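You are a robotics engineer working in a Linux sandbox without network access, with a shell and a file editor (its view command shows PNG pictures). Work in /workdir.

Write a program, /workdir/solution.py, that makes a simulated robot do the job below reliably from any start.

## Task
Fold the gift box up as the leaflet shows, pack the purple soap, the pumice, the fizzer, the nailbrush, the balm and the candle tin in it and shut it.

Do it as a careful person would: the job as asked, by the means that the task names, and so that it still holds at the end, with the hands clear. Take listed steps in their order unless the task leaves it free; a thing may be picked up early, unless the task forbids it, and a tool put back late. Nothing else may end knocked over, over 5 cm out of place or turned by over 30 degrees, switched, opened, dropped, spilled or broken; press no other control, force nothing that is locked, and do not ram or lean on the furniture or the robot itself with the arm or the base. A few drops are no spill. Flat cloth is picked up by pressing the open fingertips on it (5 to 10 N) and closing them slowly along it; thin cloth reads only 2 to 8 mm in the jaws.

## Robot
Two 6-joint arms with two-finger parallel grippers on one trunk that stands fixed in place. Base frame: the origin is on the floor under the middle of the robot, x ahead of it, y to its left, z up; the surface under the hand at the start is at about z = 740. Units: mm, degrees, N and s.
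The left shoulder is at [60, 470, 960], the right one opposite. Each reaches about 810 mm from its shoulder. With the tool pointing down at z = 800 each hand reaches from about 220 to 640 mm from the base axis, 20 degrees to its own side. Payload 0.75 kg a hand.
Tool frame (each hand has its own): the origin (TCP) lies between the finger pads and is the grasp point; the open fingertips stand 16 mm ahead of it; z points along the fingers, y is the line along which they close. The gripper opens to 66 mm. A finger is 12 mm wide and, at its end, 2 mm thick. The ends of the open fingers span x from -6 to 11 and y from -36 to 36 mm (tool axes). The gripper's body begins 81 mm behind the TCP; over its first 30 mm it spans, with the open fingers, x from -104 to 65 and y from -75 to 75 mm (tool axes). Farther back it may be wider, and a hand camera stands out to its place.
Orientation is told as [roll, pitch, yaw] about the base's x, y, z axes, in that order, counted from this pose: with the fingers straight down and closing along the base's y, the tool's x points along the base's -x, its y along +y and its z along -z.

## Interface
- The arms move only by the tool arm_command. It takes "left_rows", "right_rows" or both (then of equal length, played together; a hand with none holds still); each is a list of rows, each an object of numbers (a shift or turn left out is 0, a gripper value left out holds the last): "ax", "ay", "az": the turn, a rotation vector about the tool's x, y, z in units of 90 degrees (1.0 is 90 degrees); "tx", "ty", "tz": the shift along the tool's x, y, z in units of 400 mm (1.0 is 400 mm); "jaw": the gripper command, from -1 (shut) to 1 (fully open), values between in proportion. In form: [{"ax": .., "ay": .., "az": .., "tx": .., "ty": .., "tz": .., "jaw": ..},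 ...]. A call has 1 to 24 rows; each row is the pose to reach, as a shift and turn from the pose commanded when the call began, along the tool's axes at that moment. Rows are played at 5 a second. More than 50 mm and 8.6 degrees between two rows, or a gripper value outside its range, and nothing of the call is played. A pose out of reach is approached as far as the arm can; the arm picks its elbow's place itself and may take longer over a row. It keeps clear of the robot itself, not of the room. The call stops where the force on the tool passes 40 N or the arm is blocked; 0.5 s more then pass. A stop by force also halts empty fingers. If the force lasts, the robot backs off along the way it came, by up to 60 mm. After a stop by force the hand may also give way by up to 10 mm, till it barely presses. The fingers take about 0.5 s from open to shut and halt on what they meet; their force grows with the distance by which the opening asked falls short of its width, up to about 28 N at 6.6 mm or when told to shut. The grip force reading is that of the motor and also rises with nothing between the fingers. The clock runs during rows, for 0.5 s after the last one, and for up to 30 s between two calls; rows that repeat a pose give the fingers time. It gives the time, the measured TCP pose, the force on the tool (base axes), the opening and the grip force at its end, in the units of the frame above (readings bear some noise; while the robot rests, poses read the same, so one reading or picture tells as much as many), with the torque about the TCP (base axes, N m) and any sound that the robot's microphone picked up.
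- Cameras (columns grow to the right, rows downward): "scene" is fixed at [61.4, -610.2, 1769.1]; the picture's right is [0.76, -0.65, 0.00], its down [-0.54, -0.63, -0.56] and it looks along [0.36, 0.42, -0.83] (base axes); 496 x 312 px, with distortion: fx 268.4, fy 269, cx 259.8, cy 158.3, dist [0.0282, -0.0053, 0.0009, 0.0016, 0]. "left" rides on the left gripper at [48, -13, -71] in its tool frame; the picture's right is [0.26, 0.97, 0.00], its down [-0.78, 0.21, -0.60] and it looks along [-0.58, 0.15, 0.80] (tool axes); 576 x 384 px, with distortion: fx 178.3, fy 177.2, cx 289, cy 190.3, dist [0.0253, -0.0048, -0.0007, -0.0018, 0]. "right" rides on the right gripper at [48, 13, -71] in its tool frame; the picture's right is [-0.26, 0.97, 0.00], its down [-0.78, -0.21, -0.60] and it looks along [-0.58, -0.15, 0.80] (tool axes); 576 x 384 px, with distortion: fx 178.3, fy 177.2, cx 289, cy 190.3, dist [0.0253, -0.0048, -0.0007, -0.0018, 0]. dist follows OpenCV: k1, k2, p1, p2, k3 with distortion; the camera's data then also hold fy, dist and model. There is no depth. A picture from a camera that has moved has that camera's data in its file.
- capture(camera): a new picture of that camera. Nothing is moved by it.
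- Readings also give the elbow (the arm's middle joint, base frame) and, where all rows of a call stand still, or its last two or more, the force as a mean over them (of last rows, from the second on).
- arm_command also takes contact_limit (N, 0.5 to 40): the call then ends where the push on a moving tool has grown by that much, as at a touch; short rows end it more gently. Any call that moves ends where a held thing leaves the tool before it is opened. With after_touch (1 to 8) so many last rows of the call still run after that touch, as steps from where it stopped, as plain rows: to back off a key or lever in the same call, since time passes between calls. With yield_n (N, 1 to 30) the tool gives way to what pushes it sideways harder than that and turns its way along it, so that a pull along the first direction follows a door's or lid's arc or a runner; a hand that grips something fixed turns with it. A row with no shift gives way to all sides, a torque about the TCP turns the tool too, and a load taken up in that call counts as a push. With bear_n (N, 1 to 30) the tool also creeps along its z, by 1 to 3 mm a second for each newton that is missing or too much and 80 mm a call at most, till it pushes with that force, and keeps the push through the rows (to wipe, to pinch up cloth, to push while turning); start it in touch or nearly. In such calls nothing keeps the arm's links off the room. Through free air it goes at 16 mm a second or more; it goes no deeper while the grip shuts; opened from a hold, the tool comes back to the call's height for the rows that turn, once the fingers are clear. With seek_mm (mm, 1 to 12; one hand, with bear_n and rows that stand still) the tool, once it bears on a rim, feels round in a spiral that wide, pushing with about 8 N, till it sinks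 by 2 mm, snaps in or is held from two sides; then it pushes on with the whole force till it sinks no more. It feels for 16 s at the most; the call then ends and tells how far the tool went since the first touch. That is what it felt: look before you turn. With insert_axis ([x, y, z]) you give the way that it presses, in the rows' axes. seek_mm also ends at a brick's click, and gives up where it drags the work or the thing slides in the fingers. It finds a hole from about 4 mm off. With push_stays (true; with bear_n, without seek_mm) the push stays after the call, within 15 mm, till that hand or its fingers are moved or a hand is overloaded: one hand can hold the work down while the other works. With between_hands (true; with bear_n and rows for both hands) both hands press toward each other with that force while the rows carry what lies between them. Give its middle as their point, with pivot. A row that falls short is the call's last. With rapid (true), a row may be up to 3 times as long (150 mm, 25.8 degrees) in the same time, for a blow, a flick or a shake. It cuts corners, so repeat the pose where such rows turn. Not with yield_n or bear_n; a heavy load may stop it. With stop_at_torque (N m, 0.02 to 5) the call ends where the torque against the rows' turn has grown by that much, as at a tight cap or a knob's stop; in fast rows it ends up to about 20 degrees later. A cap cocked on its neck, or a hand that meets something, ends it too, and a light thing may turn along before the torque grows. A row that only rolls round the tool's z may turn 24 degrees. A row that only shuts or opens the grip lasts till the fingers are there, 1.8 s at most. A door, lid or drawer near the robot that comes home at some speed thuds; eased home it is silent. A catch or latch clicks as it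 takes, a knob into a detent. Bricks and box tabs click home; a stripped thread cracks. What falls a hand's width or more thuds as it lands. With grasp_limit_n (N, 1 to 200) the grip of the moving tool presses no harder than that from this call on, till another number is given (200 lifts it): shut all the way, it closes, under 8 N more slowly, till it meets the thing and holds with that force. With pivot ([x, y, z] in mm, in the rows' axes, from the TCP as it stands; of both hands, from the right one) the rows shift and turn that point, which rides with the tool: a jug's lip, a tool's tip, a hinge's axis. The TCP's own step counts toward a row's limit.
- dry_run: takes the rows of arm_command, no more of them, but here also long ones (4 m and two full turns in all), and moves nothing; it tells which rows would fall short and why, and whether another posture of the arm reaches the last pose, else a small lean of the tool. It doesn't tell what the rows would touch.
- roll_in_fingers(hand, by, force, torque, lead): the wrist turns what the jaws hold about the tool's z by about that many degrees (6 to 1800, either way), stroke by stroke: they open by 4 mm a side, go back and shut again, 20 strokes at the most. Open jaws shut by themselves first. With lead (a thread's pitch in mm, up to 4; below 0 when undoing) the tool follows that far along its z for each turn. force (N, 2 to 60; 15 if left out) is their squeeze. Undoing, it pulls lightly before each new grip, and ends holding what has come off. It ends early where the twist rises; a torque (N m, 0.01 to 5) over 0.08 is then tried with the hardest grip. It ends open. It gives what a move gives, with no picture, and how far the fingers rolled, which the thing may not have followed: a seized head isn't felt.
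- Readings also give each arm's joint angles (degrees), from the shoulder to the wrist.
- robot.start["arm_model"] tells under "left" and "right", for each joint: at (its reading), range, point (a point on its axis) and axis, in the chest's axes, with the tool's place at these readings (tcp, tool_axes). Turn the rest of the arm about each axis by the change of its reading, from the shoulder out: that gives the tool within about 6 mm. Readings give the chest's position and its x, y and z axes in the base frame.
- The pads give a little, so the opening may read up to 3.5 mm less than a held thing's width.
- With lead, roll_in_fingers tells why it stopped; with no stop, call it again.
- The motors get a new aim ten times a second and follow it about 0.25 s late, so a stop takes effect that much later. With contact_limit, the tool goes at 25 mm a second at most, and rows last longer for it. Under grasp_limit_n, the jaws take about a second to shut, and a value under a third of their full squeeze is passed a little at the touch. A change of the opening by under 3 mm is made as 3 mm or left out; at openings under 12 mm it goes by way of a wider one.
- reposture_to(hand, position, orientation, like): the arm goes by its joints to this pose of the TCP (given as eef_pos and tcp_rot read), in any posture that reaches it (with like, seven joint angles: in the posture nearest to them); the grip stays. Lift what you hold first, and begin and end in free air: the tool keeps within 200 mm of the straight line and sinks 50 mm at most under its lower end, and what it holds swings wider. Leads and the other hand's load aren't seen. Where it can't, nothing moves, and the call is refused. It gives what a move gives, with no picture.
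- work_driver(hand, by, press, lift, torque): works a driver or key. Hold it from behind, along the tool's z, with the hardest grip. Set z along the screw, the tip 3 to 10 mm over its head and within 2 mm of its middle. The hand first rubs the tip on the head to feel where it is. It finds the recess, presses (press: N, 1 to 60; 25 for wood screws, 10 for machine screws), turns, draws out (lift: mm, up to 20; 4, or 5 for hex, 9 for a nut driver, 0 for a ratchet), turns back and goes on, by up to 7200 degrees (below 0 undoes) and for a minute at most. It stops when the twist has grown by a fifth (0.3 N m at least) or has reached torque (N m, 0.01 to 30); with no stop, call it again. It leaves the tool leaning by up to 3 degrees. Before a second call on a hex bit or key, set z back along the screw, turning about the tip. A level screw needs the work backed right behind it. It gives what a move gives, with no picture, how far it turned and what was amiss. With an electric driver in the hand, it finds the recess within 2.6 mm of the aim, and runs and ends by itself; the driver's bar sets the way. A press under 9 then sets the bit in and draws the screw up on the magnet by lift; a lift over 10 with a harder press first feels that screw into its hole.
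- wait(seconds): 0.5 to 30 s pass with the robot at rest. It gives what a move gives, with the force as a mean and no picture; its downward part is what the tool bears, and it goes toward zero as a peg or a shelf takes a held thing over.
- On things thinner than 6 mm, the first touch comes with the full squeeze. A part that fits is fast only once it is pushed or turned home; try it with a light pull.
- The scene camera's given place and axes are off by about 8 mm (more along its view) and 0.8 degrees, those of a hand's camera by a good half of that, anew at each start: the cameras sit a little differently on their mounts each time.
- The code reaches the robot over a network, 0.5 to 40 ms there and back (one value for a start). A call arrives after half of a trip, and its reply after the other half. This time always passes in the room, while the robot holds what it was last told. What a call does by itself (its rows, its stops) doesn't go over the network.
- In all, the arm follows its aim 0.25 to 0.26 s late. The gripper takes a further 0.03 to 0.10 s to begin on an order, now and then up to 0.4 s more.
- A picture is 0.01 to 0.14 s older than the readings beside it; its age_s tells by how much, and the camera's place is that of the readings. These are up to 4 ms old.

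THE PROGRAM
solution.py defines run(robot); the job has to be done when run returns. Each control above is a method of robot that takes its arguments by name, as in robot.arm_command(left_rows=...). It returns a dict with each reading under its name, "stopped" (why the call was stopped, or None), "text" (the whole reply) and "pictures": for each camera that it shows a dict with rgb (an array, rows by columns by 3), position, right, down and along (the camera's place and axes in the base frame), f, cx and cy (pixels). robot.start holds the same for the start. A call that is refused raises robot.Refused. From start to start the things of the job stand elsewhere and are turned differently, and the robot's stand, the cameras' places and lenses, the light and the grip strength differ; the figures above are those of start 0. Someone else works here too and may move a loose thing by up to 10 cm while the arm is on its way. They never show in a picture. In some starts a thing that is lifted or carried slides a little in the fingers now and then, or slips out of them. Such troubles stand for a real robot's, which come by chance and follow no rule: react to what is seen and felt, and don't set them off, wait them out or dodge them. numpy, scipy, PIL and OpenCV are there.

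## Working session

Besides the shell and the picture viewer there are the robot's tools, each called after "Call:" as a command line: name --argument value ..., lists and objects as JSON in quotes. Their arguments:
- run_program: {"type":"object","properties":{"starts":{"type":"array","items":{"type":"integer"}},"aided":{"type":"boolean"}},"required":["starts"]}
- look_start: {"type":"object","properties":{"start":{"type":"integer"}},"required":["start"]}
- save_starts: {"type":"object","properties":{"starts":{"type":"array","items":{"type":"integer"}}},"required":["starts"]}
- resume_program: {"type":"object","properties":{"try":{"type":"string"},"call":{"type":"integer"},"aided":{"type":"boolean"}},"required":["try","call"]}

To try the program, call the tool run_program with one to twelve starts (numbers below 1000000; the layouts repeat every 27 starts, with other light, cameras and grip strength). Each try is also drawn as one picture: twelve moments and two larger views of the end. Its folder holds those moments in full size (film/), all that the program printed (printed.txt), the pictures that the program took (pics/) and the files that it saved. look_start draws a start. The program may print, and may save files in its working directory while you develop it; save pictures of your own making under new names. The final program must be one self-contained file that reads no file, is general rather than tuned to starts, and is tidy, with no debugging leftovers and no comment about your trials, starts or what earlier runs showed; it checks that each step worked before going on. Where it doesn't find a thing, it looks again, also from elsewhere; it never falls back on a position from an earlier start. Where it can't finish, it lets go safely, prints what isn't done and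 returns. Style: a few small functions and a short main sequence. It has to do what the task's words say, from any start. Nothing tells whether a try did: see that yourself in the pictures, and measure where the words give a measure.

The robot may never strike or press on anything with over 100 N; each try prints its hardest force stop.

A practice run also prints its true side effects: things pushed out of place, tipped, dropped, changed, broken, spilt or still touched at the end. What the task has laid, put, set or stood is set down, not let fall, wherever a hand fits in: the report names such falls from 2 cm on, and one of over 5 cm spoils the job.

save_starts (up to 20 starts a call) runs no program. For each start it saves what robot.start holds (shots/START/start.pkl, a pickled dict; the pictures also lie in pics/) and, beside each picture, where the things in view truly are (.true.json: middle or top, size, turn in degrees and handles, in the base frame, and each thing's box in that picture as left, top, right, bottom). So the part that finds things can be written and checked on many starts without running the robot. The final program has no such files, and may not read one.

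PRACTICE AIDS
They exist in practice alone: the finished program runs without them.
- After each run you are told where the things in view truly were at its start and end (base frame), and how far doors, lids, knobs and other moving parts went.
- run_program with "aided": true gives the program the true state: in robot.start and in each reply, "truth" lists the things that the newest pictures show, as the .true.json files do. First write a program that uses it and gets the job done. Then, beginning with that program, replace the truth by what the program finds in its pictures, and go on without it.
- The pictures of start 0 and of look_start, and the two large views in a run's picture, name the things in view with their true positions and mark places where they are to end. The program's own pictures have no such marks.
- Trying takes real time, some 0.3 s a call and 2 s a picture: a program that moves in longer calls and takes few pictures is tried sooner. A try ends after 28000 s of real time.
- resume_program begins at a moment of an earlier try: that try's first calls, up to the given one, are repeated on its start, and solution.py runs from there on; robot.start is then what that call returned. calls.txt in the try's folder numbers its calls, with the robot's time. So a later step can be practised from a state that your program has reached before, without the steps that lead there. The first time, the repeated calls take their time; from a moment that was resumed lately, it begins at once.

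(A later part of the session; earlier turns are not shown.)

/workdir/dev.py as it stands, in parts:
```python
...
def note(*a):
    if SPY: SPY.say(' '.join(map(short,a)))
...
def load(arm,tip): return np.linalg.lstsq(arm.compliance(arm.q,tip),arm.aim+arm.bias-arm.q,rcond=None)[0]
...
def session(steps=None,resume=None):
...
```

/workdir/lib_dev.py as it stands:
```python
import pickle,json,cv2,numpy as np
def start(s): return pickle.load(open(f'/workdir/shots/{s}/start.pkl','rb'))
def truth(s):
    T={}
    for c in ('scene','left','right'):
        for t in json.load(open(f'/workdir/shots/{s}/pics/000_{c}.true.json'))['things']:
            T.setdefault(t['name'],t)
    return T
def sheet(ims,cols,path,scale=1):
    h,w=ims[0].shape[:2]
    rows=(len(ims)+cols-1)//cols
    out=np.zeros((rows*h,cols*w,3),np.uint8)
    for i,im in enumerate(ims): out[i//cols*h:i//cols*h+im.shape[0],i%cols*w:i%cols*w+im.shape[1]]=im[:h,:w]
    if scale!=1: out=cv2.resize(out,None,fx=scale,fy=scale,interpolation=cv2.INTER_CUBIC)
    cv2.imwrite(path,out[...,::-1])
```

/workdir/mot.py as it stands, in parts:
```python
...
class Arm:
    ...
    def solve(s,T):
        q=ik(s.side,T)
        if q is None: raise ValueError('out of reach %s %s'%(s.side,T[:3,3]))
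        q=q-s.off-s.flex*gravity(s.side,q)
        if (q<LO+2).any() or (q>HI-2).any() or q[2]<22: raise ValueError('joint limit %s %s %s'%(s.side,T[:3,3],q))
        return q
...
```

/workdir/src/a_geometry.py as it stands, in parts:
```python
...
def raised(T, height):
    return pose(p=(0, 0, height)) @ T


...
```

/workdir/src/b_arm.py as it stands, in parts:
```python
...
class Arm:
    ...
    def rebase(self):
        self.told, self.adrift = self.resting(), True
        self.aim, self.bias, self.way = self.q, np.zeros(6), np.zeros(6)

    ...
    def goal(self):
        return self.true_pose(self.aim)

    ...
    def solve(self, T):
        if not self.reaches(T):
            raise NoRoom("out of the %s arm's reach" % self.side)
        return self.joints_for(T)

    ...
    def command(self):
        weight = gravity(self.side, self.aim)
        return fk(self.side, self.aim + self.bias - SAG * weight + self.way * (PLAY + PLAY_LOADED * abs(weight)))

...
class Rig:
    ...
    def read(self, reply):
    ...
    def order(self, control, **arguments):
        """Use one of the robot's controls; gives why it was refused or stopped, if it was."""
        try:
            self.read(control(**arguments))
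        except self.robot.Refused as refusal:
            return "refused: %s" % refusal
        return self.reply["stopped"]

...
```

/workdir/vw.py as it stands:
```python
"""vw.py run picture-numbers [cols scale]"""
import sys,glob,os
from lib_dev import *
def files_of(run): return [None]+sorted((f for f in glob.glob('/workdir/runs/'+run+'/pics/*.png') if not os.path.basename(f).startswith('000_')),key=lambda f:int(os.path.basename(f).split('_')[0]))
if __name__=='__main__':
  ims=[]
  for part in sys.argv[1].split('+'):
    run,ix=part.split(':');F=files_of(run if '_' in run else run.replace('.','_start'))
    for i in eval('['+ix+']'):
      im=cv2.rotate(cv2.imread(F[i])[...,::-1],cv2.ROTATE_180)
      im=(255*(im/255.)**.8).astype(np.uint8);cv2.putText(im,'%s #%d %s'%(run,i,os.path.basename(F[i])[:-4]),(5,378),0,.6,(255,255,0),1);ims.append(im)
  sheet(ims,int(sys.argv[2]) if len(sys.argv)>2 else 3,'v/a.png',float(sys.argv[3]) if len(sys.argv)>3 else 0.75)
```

```bash
cd /workdir && cat > drift.py <<'EOF'
"""drift.py NNN: calls in free air where the hand rests far from its aim"""
exec(open('/workdir/dev.py').read())
print=_print
for d in sorted(glob.glob('/workdir/runs/%s_*'%sys.argv[1])):
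    L=pickle.load(open(d+'/log.pkl','rb'));out=[];E=[]
    for n,name,A,r in L['trace']:
        for side in SIGN:
            aim=A[side][:6];q=np.delete(r[side+'_joint angles'],2);a,b=fk(side,aim),fk(side,q)
            if name=='arm_command' and a[2,3]>850 and not r['stopped'] and abs(aim[:3]-PARKED).max()>1:
                e=b[:3,3]-a[:3,3];E.append(np.linalg.norm(e))
                if E[-1]>5: out.append('%d%s:%.0f(z%.0f)'%(n,side[0],E[-1],e[2]))
    print(d[-3:],np.percentile(E,[50,90,99]),' '.join(out)[:300])
EOF
python3 drift.py 080; python3 drift.py 074; python3 - <<'EOF'
import pickle
L=pickle.load(open('/workdir/runs/080_start304/log.pkl','rb'))
for n,name,A,r in L['trace']:
    if 520<n<602 and (r['stopped'] or name=='reposture_to' or len(r)>19): print(n,name,r['stopped'],[ (k,v) for k,v in r.items() if k not in L['trace'][3][3]])
EOF
```

```text
279 [ 1.9  3.6 58. ] 52l:164(z35) 281l:12(z10) 281r:59(z2) 430r:58(z15) 474r:58(z13) 518r:57(z14) 562r:56(z13) 606r:56(z13)
293 [ 1.8  4.  72.6] 52r:6(z2) 124l:47(z0) 424l:20(z-11) 567l:21(z-4) 587r:7(z7) 601l:34(z-5) 604l:61(z-4) 652l:78(z50) 675l:6(z4) 697l:329(z18) 791r:54(z31) 795l:74(z40) 815r:51(z-21)
301 [ 1.3  3.3 90.9] 122l:104(z25) 537l:21(z-11) 693l:47(z-3) 696l:79(z-12) 731l:43(z20) 778l:38(z29) 801l:337(z19) 873r:57(z24) 877l:99(z44) 897r:57(z-27)
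304 [ 1.9  5.1 88.6] 70l:98(z83) 367l:28(z-13) 368l:5(z-5) 508l:22(z-6) 517l:5(z-2) 522l:6(z-5) 524l:87(z-17) 527l:6(z-5) 528l:6(z-5) 529l:6(z-5) 554l:5(z-4) 575l:6(z-6) 576l:9(z-8) 577l:39(z22) 600l:9(z-9) 634l:9(z7) 656l:342(z16) 728r:46(z28) 732l:77(z38) 738l:6(z5) 752r:56(z-25)
307 [ 1.3  3.4 84.3] 70l:110(z99) 107r:87(z69) 411l:20(z-11) 488l:20(z3) 508l:15(z2) 551l:22(z-5) 571r:8(z8) 585l:32(z-4) 588l:49(z-5) 667l:32(z25) 712l:333(z17) 783r:49(z29) 787l:74(z39) 807r:49(z-18)
310 [ 1.9  4.  60.2] 70r:39(z36) 106l:56(z49) 125l:51(z2) 432l:22(z-12) 592l:41(z-3) 595l:49(z-5) 614r:5(z2) 696l:334(z19) 722r:18(z6) 746r:23(z7) 770r:49(z30) 774l:98(z44) 794r:58(z-22)
311 [  1.9   3.7 104.7] 88r:108(z90) 321l:5(z3) 360l:5(z0) 414l:20(z-6) 553l:19(z-5) 587l:38(z-6) 590l:60(z-3) 591l:7(z-1) 611l:157(z96) 650l:5(z-5) 705l:322(z20) 731r:59(z17) 777r:58(z25) 781l:72(z42) 801r:61(z-23)
313 [  1.8   3.7 103.9] 52l:160(z26) 89l:57(z56) 126r:63(z29) 418l:17(z-8) 563l:14(z-10) 579l:64(z-6) 655l:40(z31) 678l:329(z20) 750r:79(z32) 754l:102(z47) 774r:45(z-13)
314 [ 2.2  4.6 59.4] 106l:60(z54) 151l:7(z0) 163r:7(z-2) 264l:33(z-10) 307l:20(z-3) 338l:9(z5) 350r:6(z2) 367l:6(z-2) 428l:5(z-1) 464r:25(z-8) 577l:5(z3) 601r:14(z5) 609r:90(z-15) 618l:9(z5) 634r:64(z-7) 644r:6(z3) 715l:29(z10) 741l:18(z3) 753l:21(z3) 780r:5(z-0)
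317 [  1.8   3.9 100.9] 70l:27(z3) 200r:29(z13) 383l:22(z-11) 538r:5(z0) 571l:28(z-3) 574l:47(z-3) 597l:11(z1) 625l:101(z68) 671l:336(z18) 742r:68(z30) 746l:101(z44) 766r:55(z-18)
321 [ 1.6  3.3 76.4] 52r:45(z12) 448r:21(z-11) 594r:15(z3) 619r:50(z-4) 701l:7(z4) 727l:17(z4) 739l:21(z0) 787r:337(z19) 812r:337(z20) 815l:77(z61) 819r:76(z39) 839l:65(z-30)
322 [  1.3  25.5 142.5] 52l:148(z24) 71r:139(z121) 108r:72(z71) 184l:14(z-14) 206l:42(z19) 214l:107(z-107) 218l:107(z-107)
103 [ 1.5  3.2 74. ] 109l:97(z61) 234r:58(z-11) 427l:25(z-9) 582l:44(z-3) 585l:50(z-4) 619l:34(z11) 643l:31(z25) 688l:333(z19) 760r:60(z23) 764l:74(z39) 784r:49(z-20)
130 [ 1.5  3.3 72.1] 133l:142(z92) 263r:58(z-12) 530l:27(z4) 566l:15(z2) 587l:24(z-4) 607l:12(z-10) 623l:50(z-4) 654l:11(z1) 659l:62(z20) 683l:33(z27) 729l:333(z19) 801r:62(z25) 805l:73(z39) 825r:51(z-19)
t57 [ 2.2  4.7 71.3] 7r:5(z-5) 11r:6(z-6) 106l:59(z53) 184r:126(z59) 203r:18(z-1) 363r:6(z6) 464l:5(z2) 525l:26(z2) 539l:6(z-2) 560l:14(z2) 588l:6(z4) 624l:61(z-8) 627l:52(z-8) 658l:10(z0) 662l:6(z3) 685l:36(z30) 706l:5(z-4) 728l:336(z17) 800r:43(z27) 804l:73(z40) 824r:55(z-23)
t58 [ 1.7  4.2 72.5] 189r:5(z-1) 336r:5(z5) 417l:27(z-4) 498l:25(z5) 533l:16(z1) 561l:6(z4) 597l:59(z-2) 598l:6(z6) 600l:79(z-11) 631l:11(z-0) 635l:54(z24) 702l:337(z19) 774r:57(z25) 778l:74(z39) 798r:62(z-28)
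t60 [  1.7   3.6 156.7] 52l:162(z26) 71l:99(z-1) 126r:14(z9) 407l:26(z-10) 545l:20(z-5) 579l:34(z-4) 582l:76(z-9) 583l:7(z-1) 604l:160(z102) 628l:39(z27) 673l:331(z19) 676r:21(z19) 745r:46(z28) 749l:100(z46) 769r:57(z-23)
t61 [ 1.9  4.2 83.7] 70l:100(z84) 251r:9(z5) 376l:27(z-12) 515l:23(z-6) 531l:83(z-15) 564l:58(z26) 598l:5(z-5) 658l:342(z15) 730r:46(z27) 734l:78(z39) 735l:5(z3) 754r:58(z-28)
t62 [ 1.8  3.8 75.4] 124l:6(z2) 402l:21(z-11) 538l:12(z7) 574l:44(z-3) 577l:50(z-5) 612l:91(z33) 679l:337(z19) 746r:6(z6) 750r:56(z31) 754l:73(z40)
t64 [ 2.2  4.3 85. ] 70l:110(z100) 107r:85(z68) 193r:6(z-6) 413l:21(z-11) 580l:53(z-5) 626l:5(z4) 660l:31(z24) 683l:6(z5) 704l:335(z17) 775r:50(z28) 779l:75(z40) 799r:53(z-19)
t65 [ 1.8  4.  95.8] 70r:99(z93) 89l:95(z65) 108l:89(z9) 132l:5(z-4) 381l:21(z-12) 417l:5(z-5) 520l:20(z-6) 536l:76(z-11) 570l:6(z3) 638l:333(z16) 710r:42(z22) 714l:74(z39) 734r:59(z-24)
t68 [ 1.7  3.6 75.1] 88r:108(z90) 422l:17(z-7) 570l:21(z-5) 586l:63(z-4) 676l:23(z18) 698l:322(z19) 769r:56(z24) 773l:72(z41)
t78 [ 1.5  3.7 76.5] 52r:46(z11) 427r:27(z-10) 566r:15(z4) 591r:76(z-10) 688l:15(z7) 713l:16(z5) 725l:21(z-1) 773r:338(z20) 798r:338(z20) 801l:77(z62) 805r:74(z39) 811r:6(z4) 825l:72(z-30)
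t98 [ 1.7  4.8 38. ] 15r:5(z1) 106l:60(z55) 142l:5(z-5)
522 arm_command None [("left joints allow a turn about the tool's z of", [30.0, -310.0])]
523 arm_command None [("left joints allow a turn about the tool's z of", [10.0, -330.0])]
524 arm_command None [("left joints allow a turn about the tool's z of", [60.0, -290.0])]
525 arm_command None [("left joints allow a turn about the tool's z of", [80.0, -260.0])]
526 wait None []
527 arm_command None [("left joints allow a turn about the tool's z of", [20.0, -320.0])]
528 arm_command None [("right joints allow a turn about the tool's z of", [130.0, -220.0])]
529 arm_command None [("right joints allow a turn about the tool's z of", [130.0, -210.0])]
532 arm_command None [("left joints allow a turn about the tool's z of", [140.0, -200.0]), ("right joints allow a turn about the tool's z of", [140.0, -210.0])]
533 arm_command None [("left joints allow a turn about the tool's z of", [200.0, -140.0]), ("right joints allow a turn about the tool's z of", [140.0, -210.0])]
534 arm_command None [("left joints allow a turn about the tool's z of", [200.0, -140.0]), ("right joints allow a turn about the tool's z of", [140.0, -210.0])]
535 wait None []
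537 arm_command None [("left joints allow a turn about the tool's z of", [200.0, -140.0])]
538 arm_command None [("left joints allow a turn about the tool's z of", [200.0, -140.0])]
539 arm_command None [("right joints allow a turn about the tool's z of", [140.0, -210.0])]
540 arm_command None [("right joints allow a turn about the tool's z of", [140.0, -210.0])]
541 arm_command None [("left joints allow a turn about the tool's z of", [200.0, -140.0]), ("right joints allow a turn about the tool's z of", [140.0, -210.0])]
542 arm_command None [("left joints allow a turn about the tool's z of", [200.0, -140.0]), ("right joints allow a turn about the tool's z of", [210.0, -130.0])]
543 arm_command None [("left joints allow a turn about the tool's z of", [200.0, -140.0]), ("right joints allow a turn about the tool's z of", [210.0, -130.0])]
544 arm_command None [("right joints allow a turn about the tool's z of", [210.0, -130.0])]
546 arm_command None [("right joints allow a turn about the tool's z of", [210.0, -130.0])]
547 arm_command None [("right joints allow a turn about the tool's z of", [210.0, -140.0])]
548 arm_command None [("right joints allow a turn about the tool's z of", [210.0, -140.0])]
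549 arm_command None [("right joints allow a turn about the tool's z of", [200.0, -150.0])]
550 arm_command None [("right joints allow a turn about the tool's z of", [200.0, -150.0])]
551 arm_command None [("right joints allow a turn about the tool's z of", [200.0, -150.0])]
552 arm_command None [("right joints allow a turn about the tool's z of", [200.0, -140.0])]
554 arm_command None [("left joints allow a turn about the tool's z of", [140.0, -200.0]), ("right joints allow a turn about the tool's z of", [200.0, -150.0])]
556 arm_command None [("left joints allow a turn about the tool's z of", [140.0, -200.0])]
557 arm_command None [("left joints allow a turn about the tool's z of", [140.0, -200.0])]
558 arm_command None [("left joints allow a turn about the tool's z of", [140.0, -200.0])]
559 arm_command None [("left joints allow a turn about the tool's z of", [140.0, -200.0])]
560 arm_command None [("left joints allow a turn about the tool's z of", [140.0, -200.0])]
561 arm_command None [("left joints allow a turn about the tool's z of", [140.0, -200.0])]
562 arm_command None [("left joints allow a turn about the tool's z of", [140.0, -200.0])]
563 arm_command None [("left joints allow a turn about the tool's z of", [130.0, -220.0])]
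564 arm_command None [("left joints allow a turn about the tool's z of", [120.0, -220.0])]
566 arm_command None [("left joints allow a turn about the tool's z of", [120.0, -220.0])]
567 arm_command None [("left joints allow a turn about the tool's z of", [120.0, -220.0])]
568 arm_command None [("left joints allow a turn about the tool's z of", [120.0, -220.0])]
569 arm_command None [("left joints allow a turn about the tool's z of", [120.0, -220.0])]
570 arm_command None [("left joints allow a turn about the tool's z of", [120.0, -220.0])]
571 arm_command None [("left joints allow a turn about the tool's z of", [120.0, -220.0])]
572 arm_command None [("left joints allow a turn about the tool's z of", [120.0, -220.0])]
573 arm_command None [("left joints allow a turn about the tool's z of", [120.0, -220.0])]
575 arm_command None [("left joints allow a turn about the tool's z of", [90.0, -250.0])]
576 arm_command None [("left joints allow a turn about the tool's z of", [90.0, -260.0])]
577 arm_command None [("left joints allow a turn about the tool's z of", [280.0, -60.0]), ("right joints allow a turn about the tool's z of", [200.0, -150.0])]
578 arm_command None [("left joints allow a turn about the tool's z of", [300.0, -40.0]), ("right joints allow a turn about the tool's z of", [200.0, -150.0])]
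580 arm_command None [("left joints allow a turn about the tool's z of", [310.0, -40.0])]
581 arm_command None [("left joints allow a turn about the tool's z of", [310.0, -40.0])]
582 arm_command None [("left joints allow a turn about the tool's z of", [310.0, -40.0])]
583 arm_command None [("left joints allow a turn about the tool's z of", [310.0, -40.0])]
584 arm_command None [("left joints allow a turn about the tool's z of", [310.0, -40.0])]
585 arm_command None [("left joints allow a turn about the tool's z of", [310.0, -40.0])]
586 arm_command None [("left joints allow a turn about the tool's z of", [310.0, -40.0])]
587 arm_command None [("left joints allow a turn about the tool's z of", [300.0, -40.0])]
589 arm_command None [("left joints allow a turn about the tool's z of", [300.0, -40.0])]
590 arm_command None [("left joints allow a turn about the tool's z of", [300.0, -40.0])]
591 arm_command None [("left joints allow a turn about the tool's z of", [300.0, -40.0])]
592 arm_command None [("left joints allow a turn about the tool's z of", [300.0, -40.0])]
593 arm_command None [("left joints allow a turn about the tool's z of", [300.0, -40.0])]
594 arm_command None [("left joints allow a turn about the tool's z of", [300.0, -40.0])]
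595 arm_command None [("left joints allow a turn about the tool's z of", [300.0, -40.0])]
596 arm_command None [("left joints allow a turn about the tool's z of", [300.0, -40.0])]
598 arm_command None [("left joints allow a turn about the tool's z of", [300.0, -40.0])]
599 arm_command None [("left joints allow a turn about the tool's z of", [300.0, -40.0])]
600 arm_command None [("left joints allow a turn about the tool's z of", [250.0, -90.0]), ("right joints allow a turn about the tool's z of", [200.0, -150.0])]
```

```bash
cd /workdir && python3 vw.py 080.314:156,157,158,159,160,161,162,163,164,165,166,167 4 0.6
```

```text
(no output)
```

View /workdir/v/a.png

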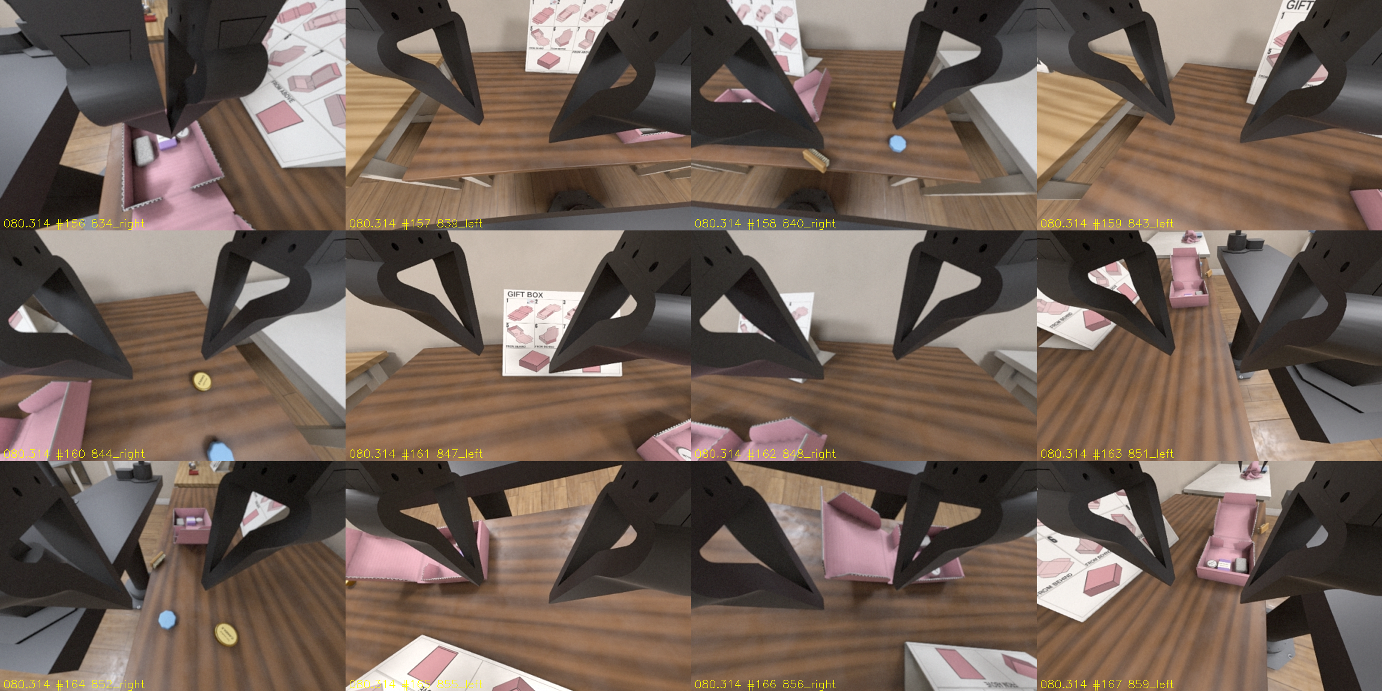

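```bash
cd /workdir && cat > /tmp/t3.py <<'EOF'
exec(open('/workdir/dev.py').read())
print=_print
ims=[]
for d in sorted(glob.glob('/workdir/runs/080_*')+glob.glob('/workdir/runs/074_*')):
    t=pickle.load(open(d+'/states.pkl','rb'))['table']
    if not t: continue
    B=t['bare'];ys=-620+8*np.arange(B.shape[1]);xs=150+8*np.arange(B.shape[0])
    run=np.array([B[k:k+5].min(0) for k in range(B.shape[0]-5)])
    edge=[int(np.median(xs[run[:,(ys>a)&(ys<a+100)].argmax(0)])) for a in (-540,-440,340,440)]
    L=pickle.load(open(d+'/log.pkl','rb'));b=[f for f in L['shots'].values() if 'gift box' in f['things']][0]['things']['gift box']
    print(d[-8:],edge,end='; ');ims.append(np.uint8(np.dstack([B*200,t['gaps']*2,B*100]))[::-1,::-1])
cv2.imwrite('/workdir/v/a.png',cv2.resize(np.vstack([np.hstack(ims[k:k+4]) for k in (8,12,16)]),None,fx=2,fy=2,interpolation=0))
EOF
python3 /tmp/t3.py
```

```text
start103 [266, 150, 150, 194]; start130 [238, 150, 150, 250]; _start57 [214, 150, 150, 166]; _start58 [262, 150, 150, 254]; _start60 [198, 150, 150, 210]; _start61 [198, 150, 150, 206]; _start62 [150, 150, 150, 186]; _start64 [262, 150, 150, 182]; _start65 [222, 150, 150, 202]; _start68 [226, 230, 258, 230]; _start78 [214, 150, 150, 162]; _start98 [214, 150, 150, 206]; start279 [206, 222, 226, 214]; start293 [158, 150, 150, 166]; start301 [250, 150, 150, 254]; start304 [214, 150, 150, 182]; start307 [250, 150, 150, 198]; start310 [222, 150, 150, 222]; start311 [230, 238, 238, 206]; start313 [150, 150, 150, 218]; start314 [238, 150, 150, 210]; start317 [214, 150, 150, 190]; start321 [214, 150, 150, 166]; start322 [258, 150, 150, 258]; 
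```

View /workdir/v/a.png

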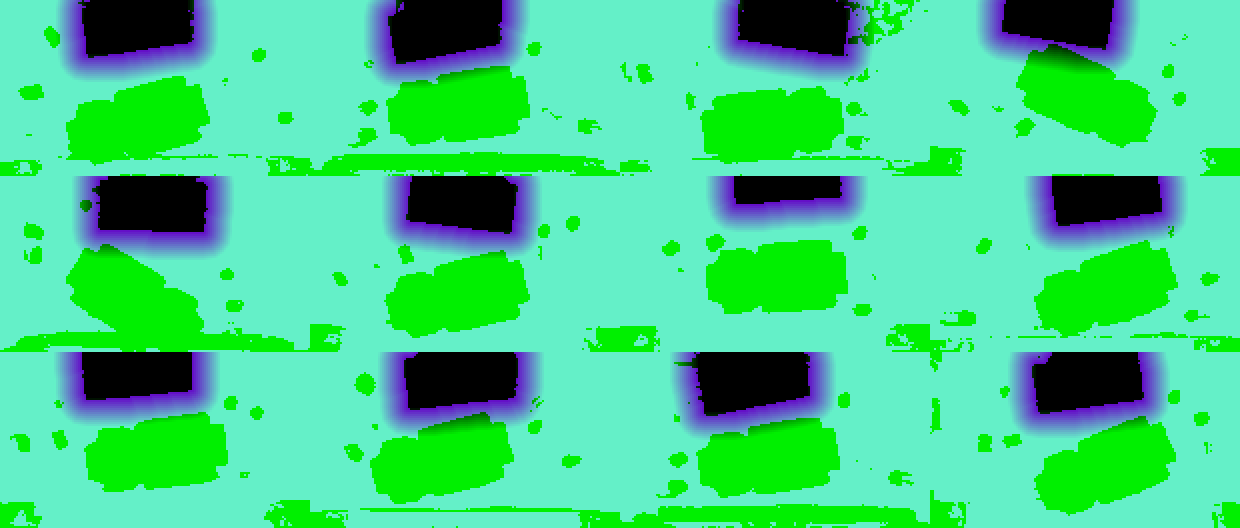

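```bash
cd /workdir && cat > solution.py <<'EOF'
exec(open('/workdir/dev.py').read())
def xp(job):
    rig=job.rig;arm=rig.arms['left'];arm.rebase();r=rig.robot
    def say(tag,x): note(tag,str(x)[:200],arm.measured[:3,3].round(1),[v for k,v in rig.reply.items() if 'out of reach' in k])
    for d in ((0,0,10),(0,0,20),(0,0,40),(10,0,10),(20,0,30)):
        t=arm.measured[:3,:3].T@np.array(d)/400
        x=r.dry_run(left_rows=[dict(tx=t[0],ty=t[1],tz=t[2])]);note('dry',d,x['text'][:200].replace('\n',' '))
    arm.aim=arm.solve(raised(arm.goal(),80));T=arm.command()
    turn = Rotation.from_matrix(T[:3, :3] @ DOWN).as_euler("xyz", degrees=True)
    say('repo',rig.order(r.reposture_to, hand='left', position=T[:3, 3].tolist(),orientation=turn.tolist(), like=np.insert(arm.aim, 2, 0).tolist()))
    t=arm.measured[:3,:3].T@np.array((20,0,30))/400
    say('row',rig.order(r.arm_command,left_rows=[dict(tx=t[0],ty=t[1],tz=t[2])]))
run=session([xp],('080_start322',210))
EOF
```

```text
(no output)
```

Call:
resume_program --try "080_start322" --call 210 --aided true

```text
start 322: the program ran to its end; ended at 302 s after 7 calls; force stops 0; side effects: none; picture: runs/081_start322/film.png
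truly, at the start (base frame, mm): gift box middle [416.0, -7.0, 741.0], turned 18.0 degrees; purple soap middle [675.0, 417.0, 750.0], turned -86.0 degrees; gift box inside top [416.0, -5.0, 743.0], turned 18.0 degrees; pumice middle [538.0, 305.0, 750.0], turned -53.0 degrees; fizzer middle [347.0, -353.0, 749.0], turned 145.0 degrees; nailbrush middle [657.0, -403.0, 751.0], turned -157.0 degrees; balm middle [478.0, 441.0, 749.0], turned -140.0 degrees; candle tin middle [480.0, -314.0, 749.0], turned 41.0 degrees; gift box left front ear middle [347.0, -154.0, 741.0], turned to -0.0 degrees (shut 90.0, open 0.0); gift box left side middle [310.0, -42.0, 741.0], turned to 0.0 degrees (shut 90.0, open 0.0); gift box front wall middle [453.0, -118.0, 741.0], turned to -0.0 degrees (shut 90.0, open 0.0); gift box wall top middle [462.0, -146.0, 741.0], turned to -0.0 degrees (shut 90.0, open 0.0); gift box inner wall middle [471.0, -173.0, 741.0], turned to -0.0 degrees (shut 90.0, open 0.0); gift box lid middle [345.0, 211.0, 741.0], turned to 0.0 degrees (shut 90.0, open 0.0); gift box left lid wing middle [247.0, 182.0, 741.0], turned to 0.0 degrees (shut 90.0, open 0.0); gift box back wall middle [380.0, 104.0, 741.0], turned to -0.0 degrees (shut 90.0, open 0.0)
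truly, at the end (base frame, mm): gift box middle [359.0, -64.0, 742.0], turned -4.0 degrees; purple soap middle [617.0, 485.0, 750.0], turned -81.0 degrees; gift box inside top [359.0, -62.0, 743.0], turned -4.0 degrees; pumice middle [333.0, 487.0, 750.0], turned -24.0 degrees; fizzer middle [327.0, -495.0, 749.0], turned 119.0 degrees; nailbrush middle [612.0, -497.0, 751.0], turned -166.0 degrees; balm middle [478.0, 441.0, 749.0], turned -140.0 degrees; candle tin middle [470.0, -496.0, 749.0], turned 18.0 degrees; gift box left back ear middle [255.0, 60.0, 742.0], turned to 0.5 degrees (shut 90.0, open 0.0); gift box left side middle [247.0, -57.0, 742.0], turned to 1.3 degrees (shut 90.0, open 0.0); gift box back wall middle [367.0, 53.0, 741.0], turned to -0.0 degrees (shut 90.0, open 0.0); gift box left lid wing middle [272.0, 175.0, 742.0], turned to 0.8 degrees (shut 90.0, open 0.0); gift box lid middle [374.0, 165.0, 741.0], turned to 0.0 degrees (shut 90.0, open 0.0); gift box left front ear middle [240.0, -174.0, 742.0], turned to 0.1 degrees (shut 90.0, open 0.0); gift box right back ear middle [474.0, 46.0, 756.0], turned to 0.1 degrees (shut 90.0, open 0.0); gift box right side middle [466.0, -71.0, 757.0], turned to 35.8 degrees (shut 90.0, open 0.0)
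truly, parts that move: gift box left front ear turns from 90 (shut) to 0 (open) degrees: -0 at the start, -0 to 0.1 on the way, 0.1 at the end; gift box left side turns from 90 (shut) to 0 (open) degrees: 0 at the start, 0 to 1.3 on the way, 1.3 at the end; gift box front wall turns from 90 (shut) to 0 (open) degrees: -0 at the start, -0 to 0.2 on the way, 0 at the end; gift box wall top turns from 90 (shut) to 0 (open) degrees: -0 at the start, -0 to -0 on the way, -0 at the end; gift box inner wall turns from 90 (shut) to 0 (open) degrees: -0 at the start, -0 to -0 on the way, -0 at the end; gift box lid turns from 90 (shut) to 0 (open) degrees: 0 at the start, -0.8 to 0 on the way, 0 at the end; gift box left lid wing turns from 90 (shut) to 0 (open) degrees: 0 at the start, 0 to 0.8 on the way, 0.8 at the end; gift box back wall turns from 90 (shut) to 0 (open) degrees: -0 at the start, -0 to 0.6 on the way, -0 at the end
DONE t=302 cpu=0
```

```bash
cd /workdir && cut -c1-300 runs/081*/log.txt
```

```text
 211  300 dry (0,0,10) every row is in reach
 212  300 dry (0,0,20) every row is in reach
 213  300 dry (0,0,40) every row is in reach
 214  300 dry (10,0,10) every row is in reach
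 215  300 dry (20,0,30) every row is in reach
 216  301 repo None [255.7  16.8 830. ] ()
 217  302 row None [274.2  18.  859.3] ()
```

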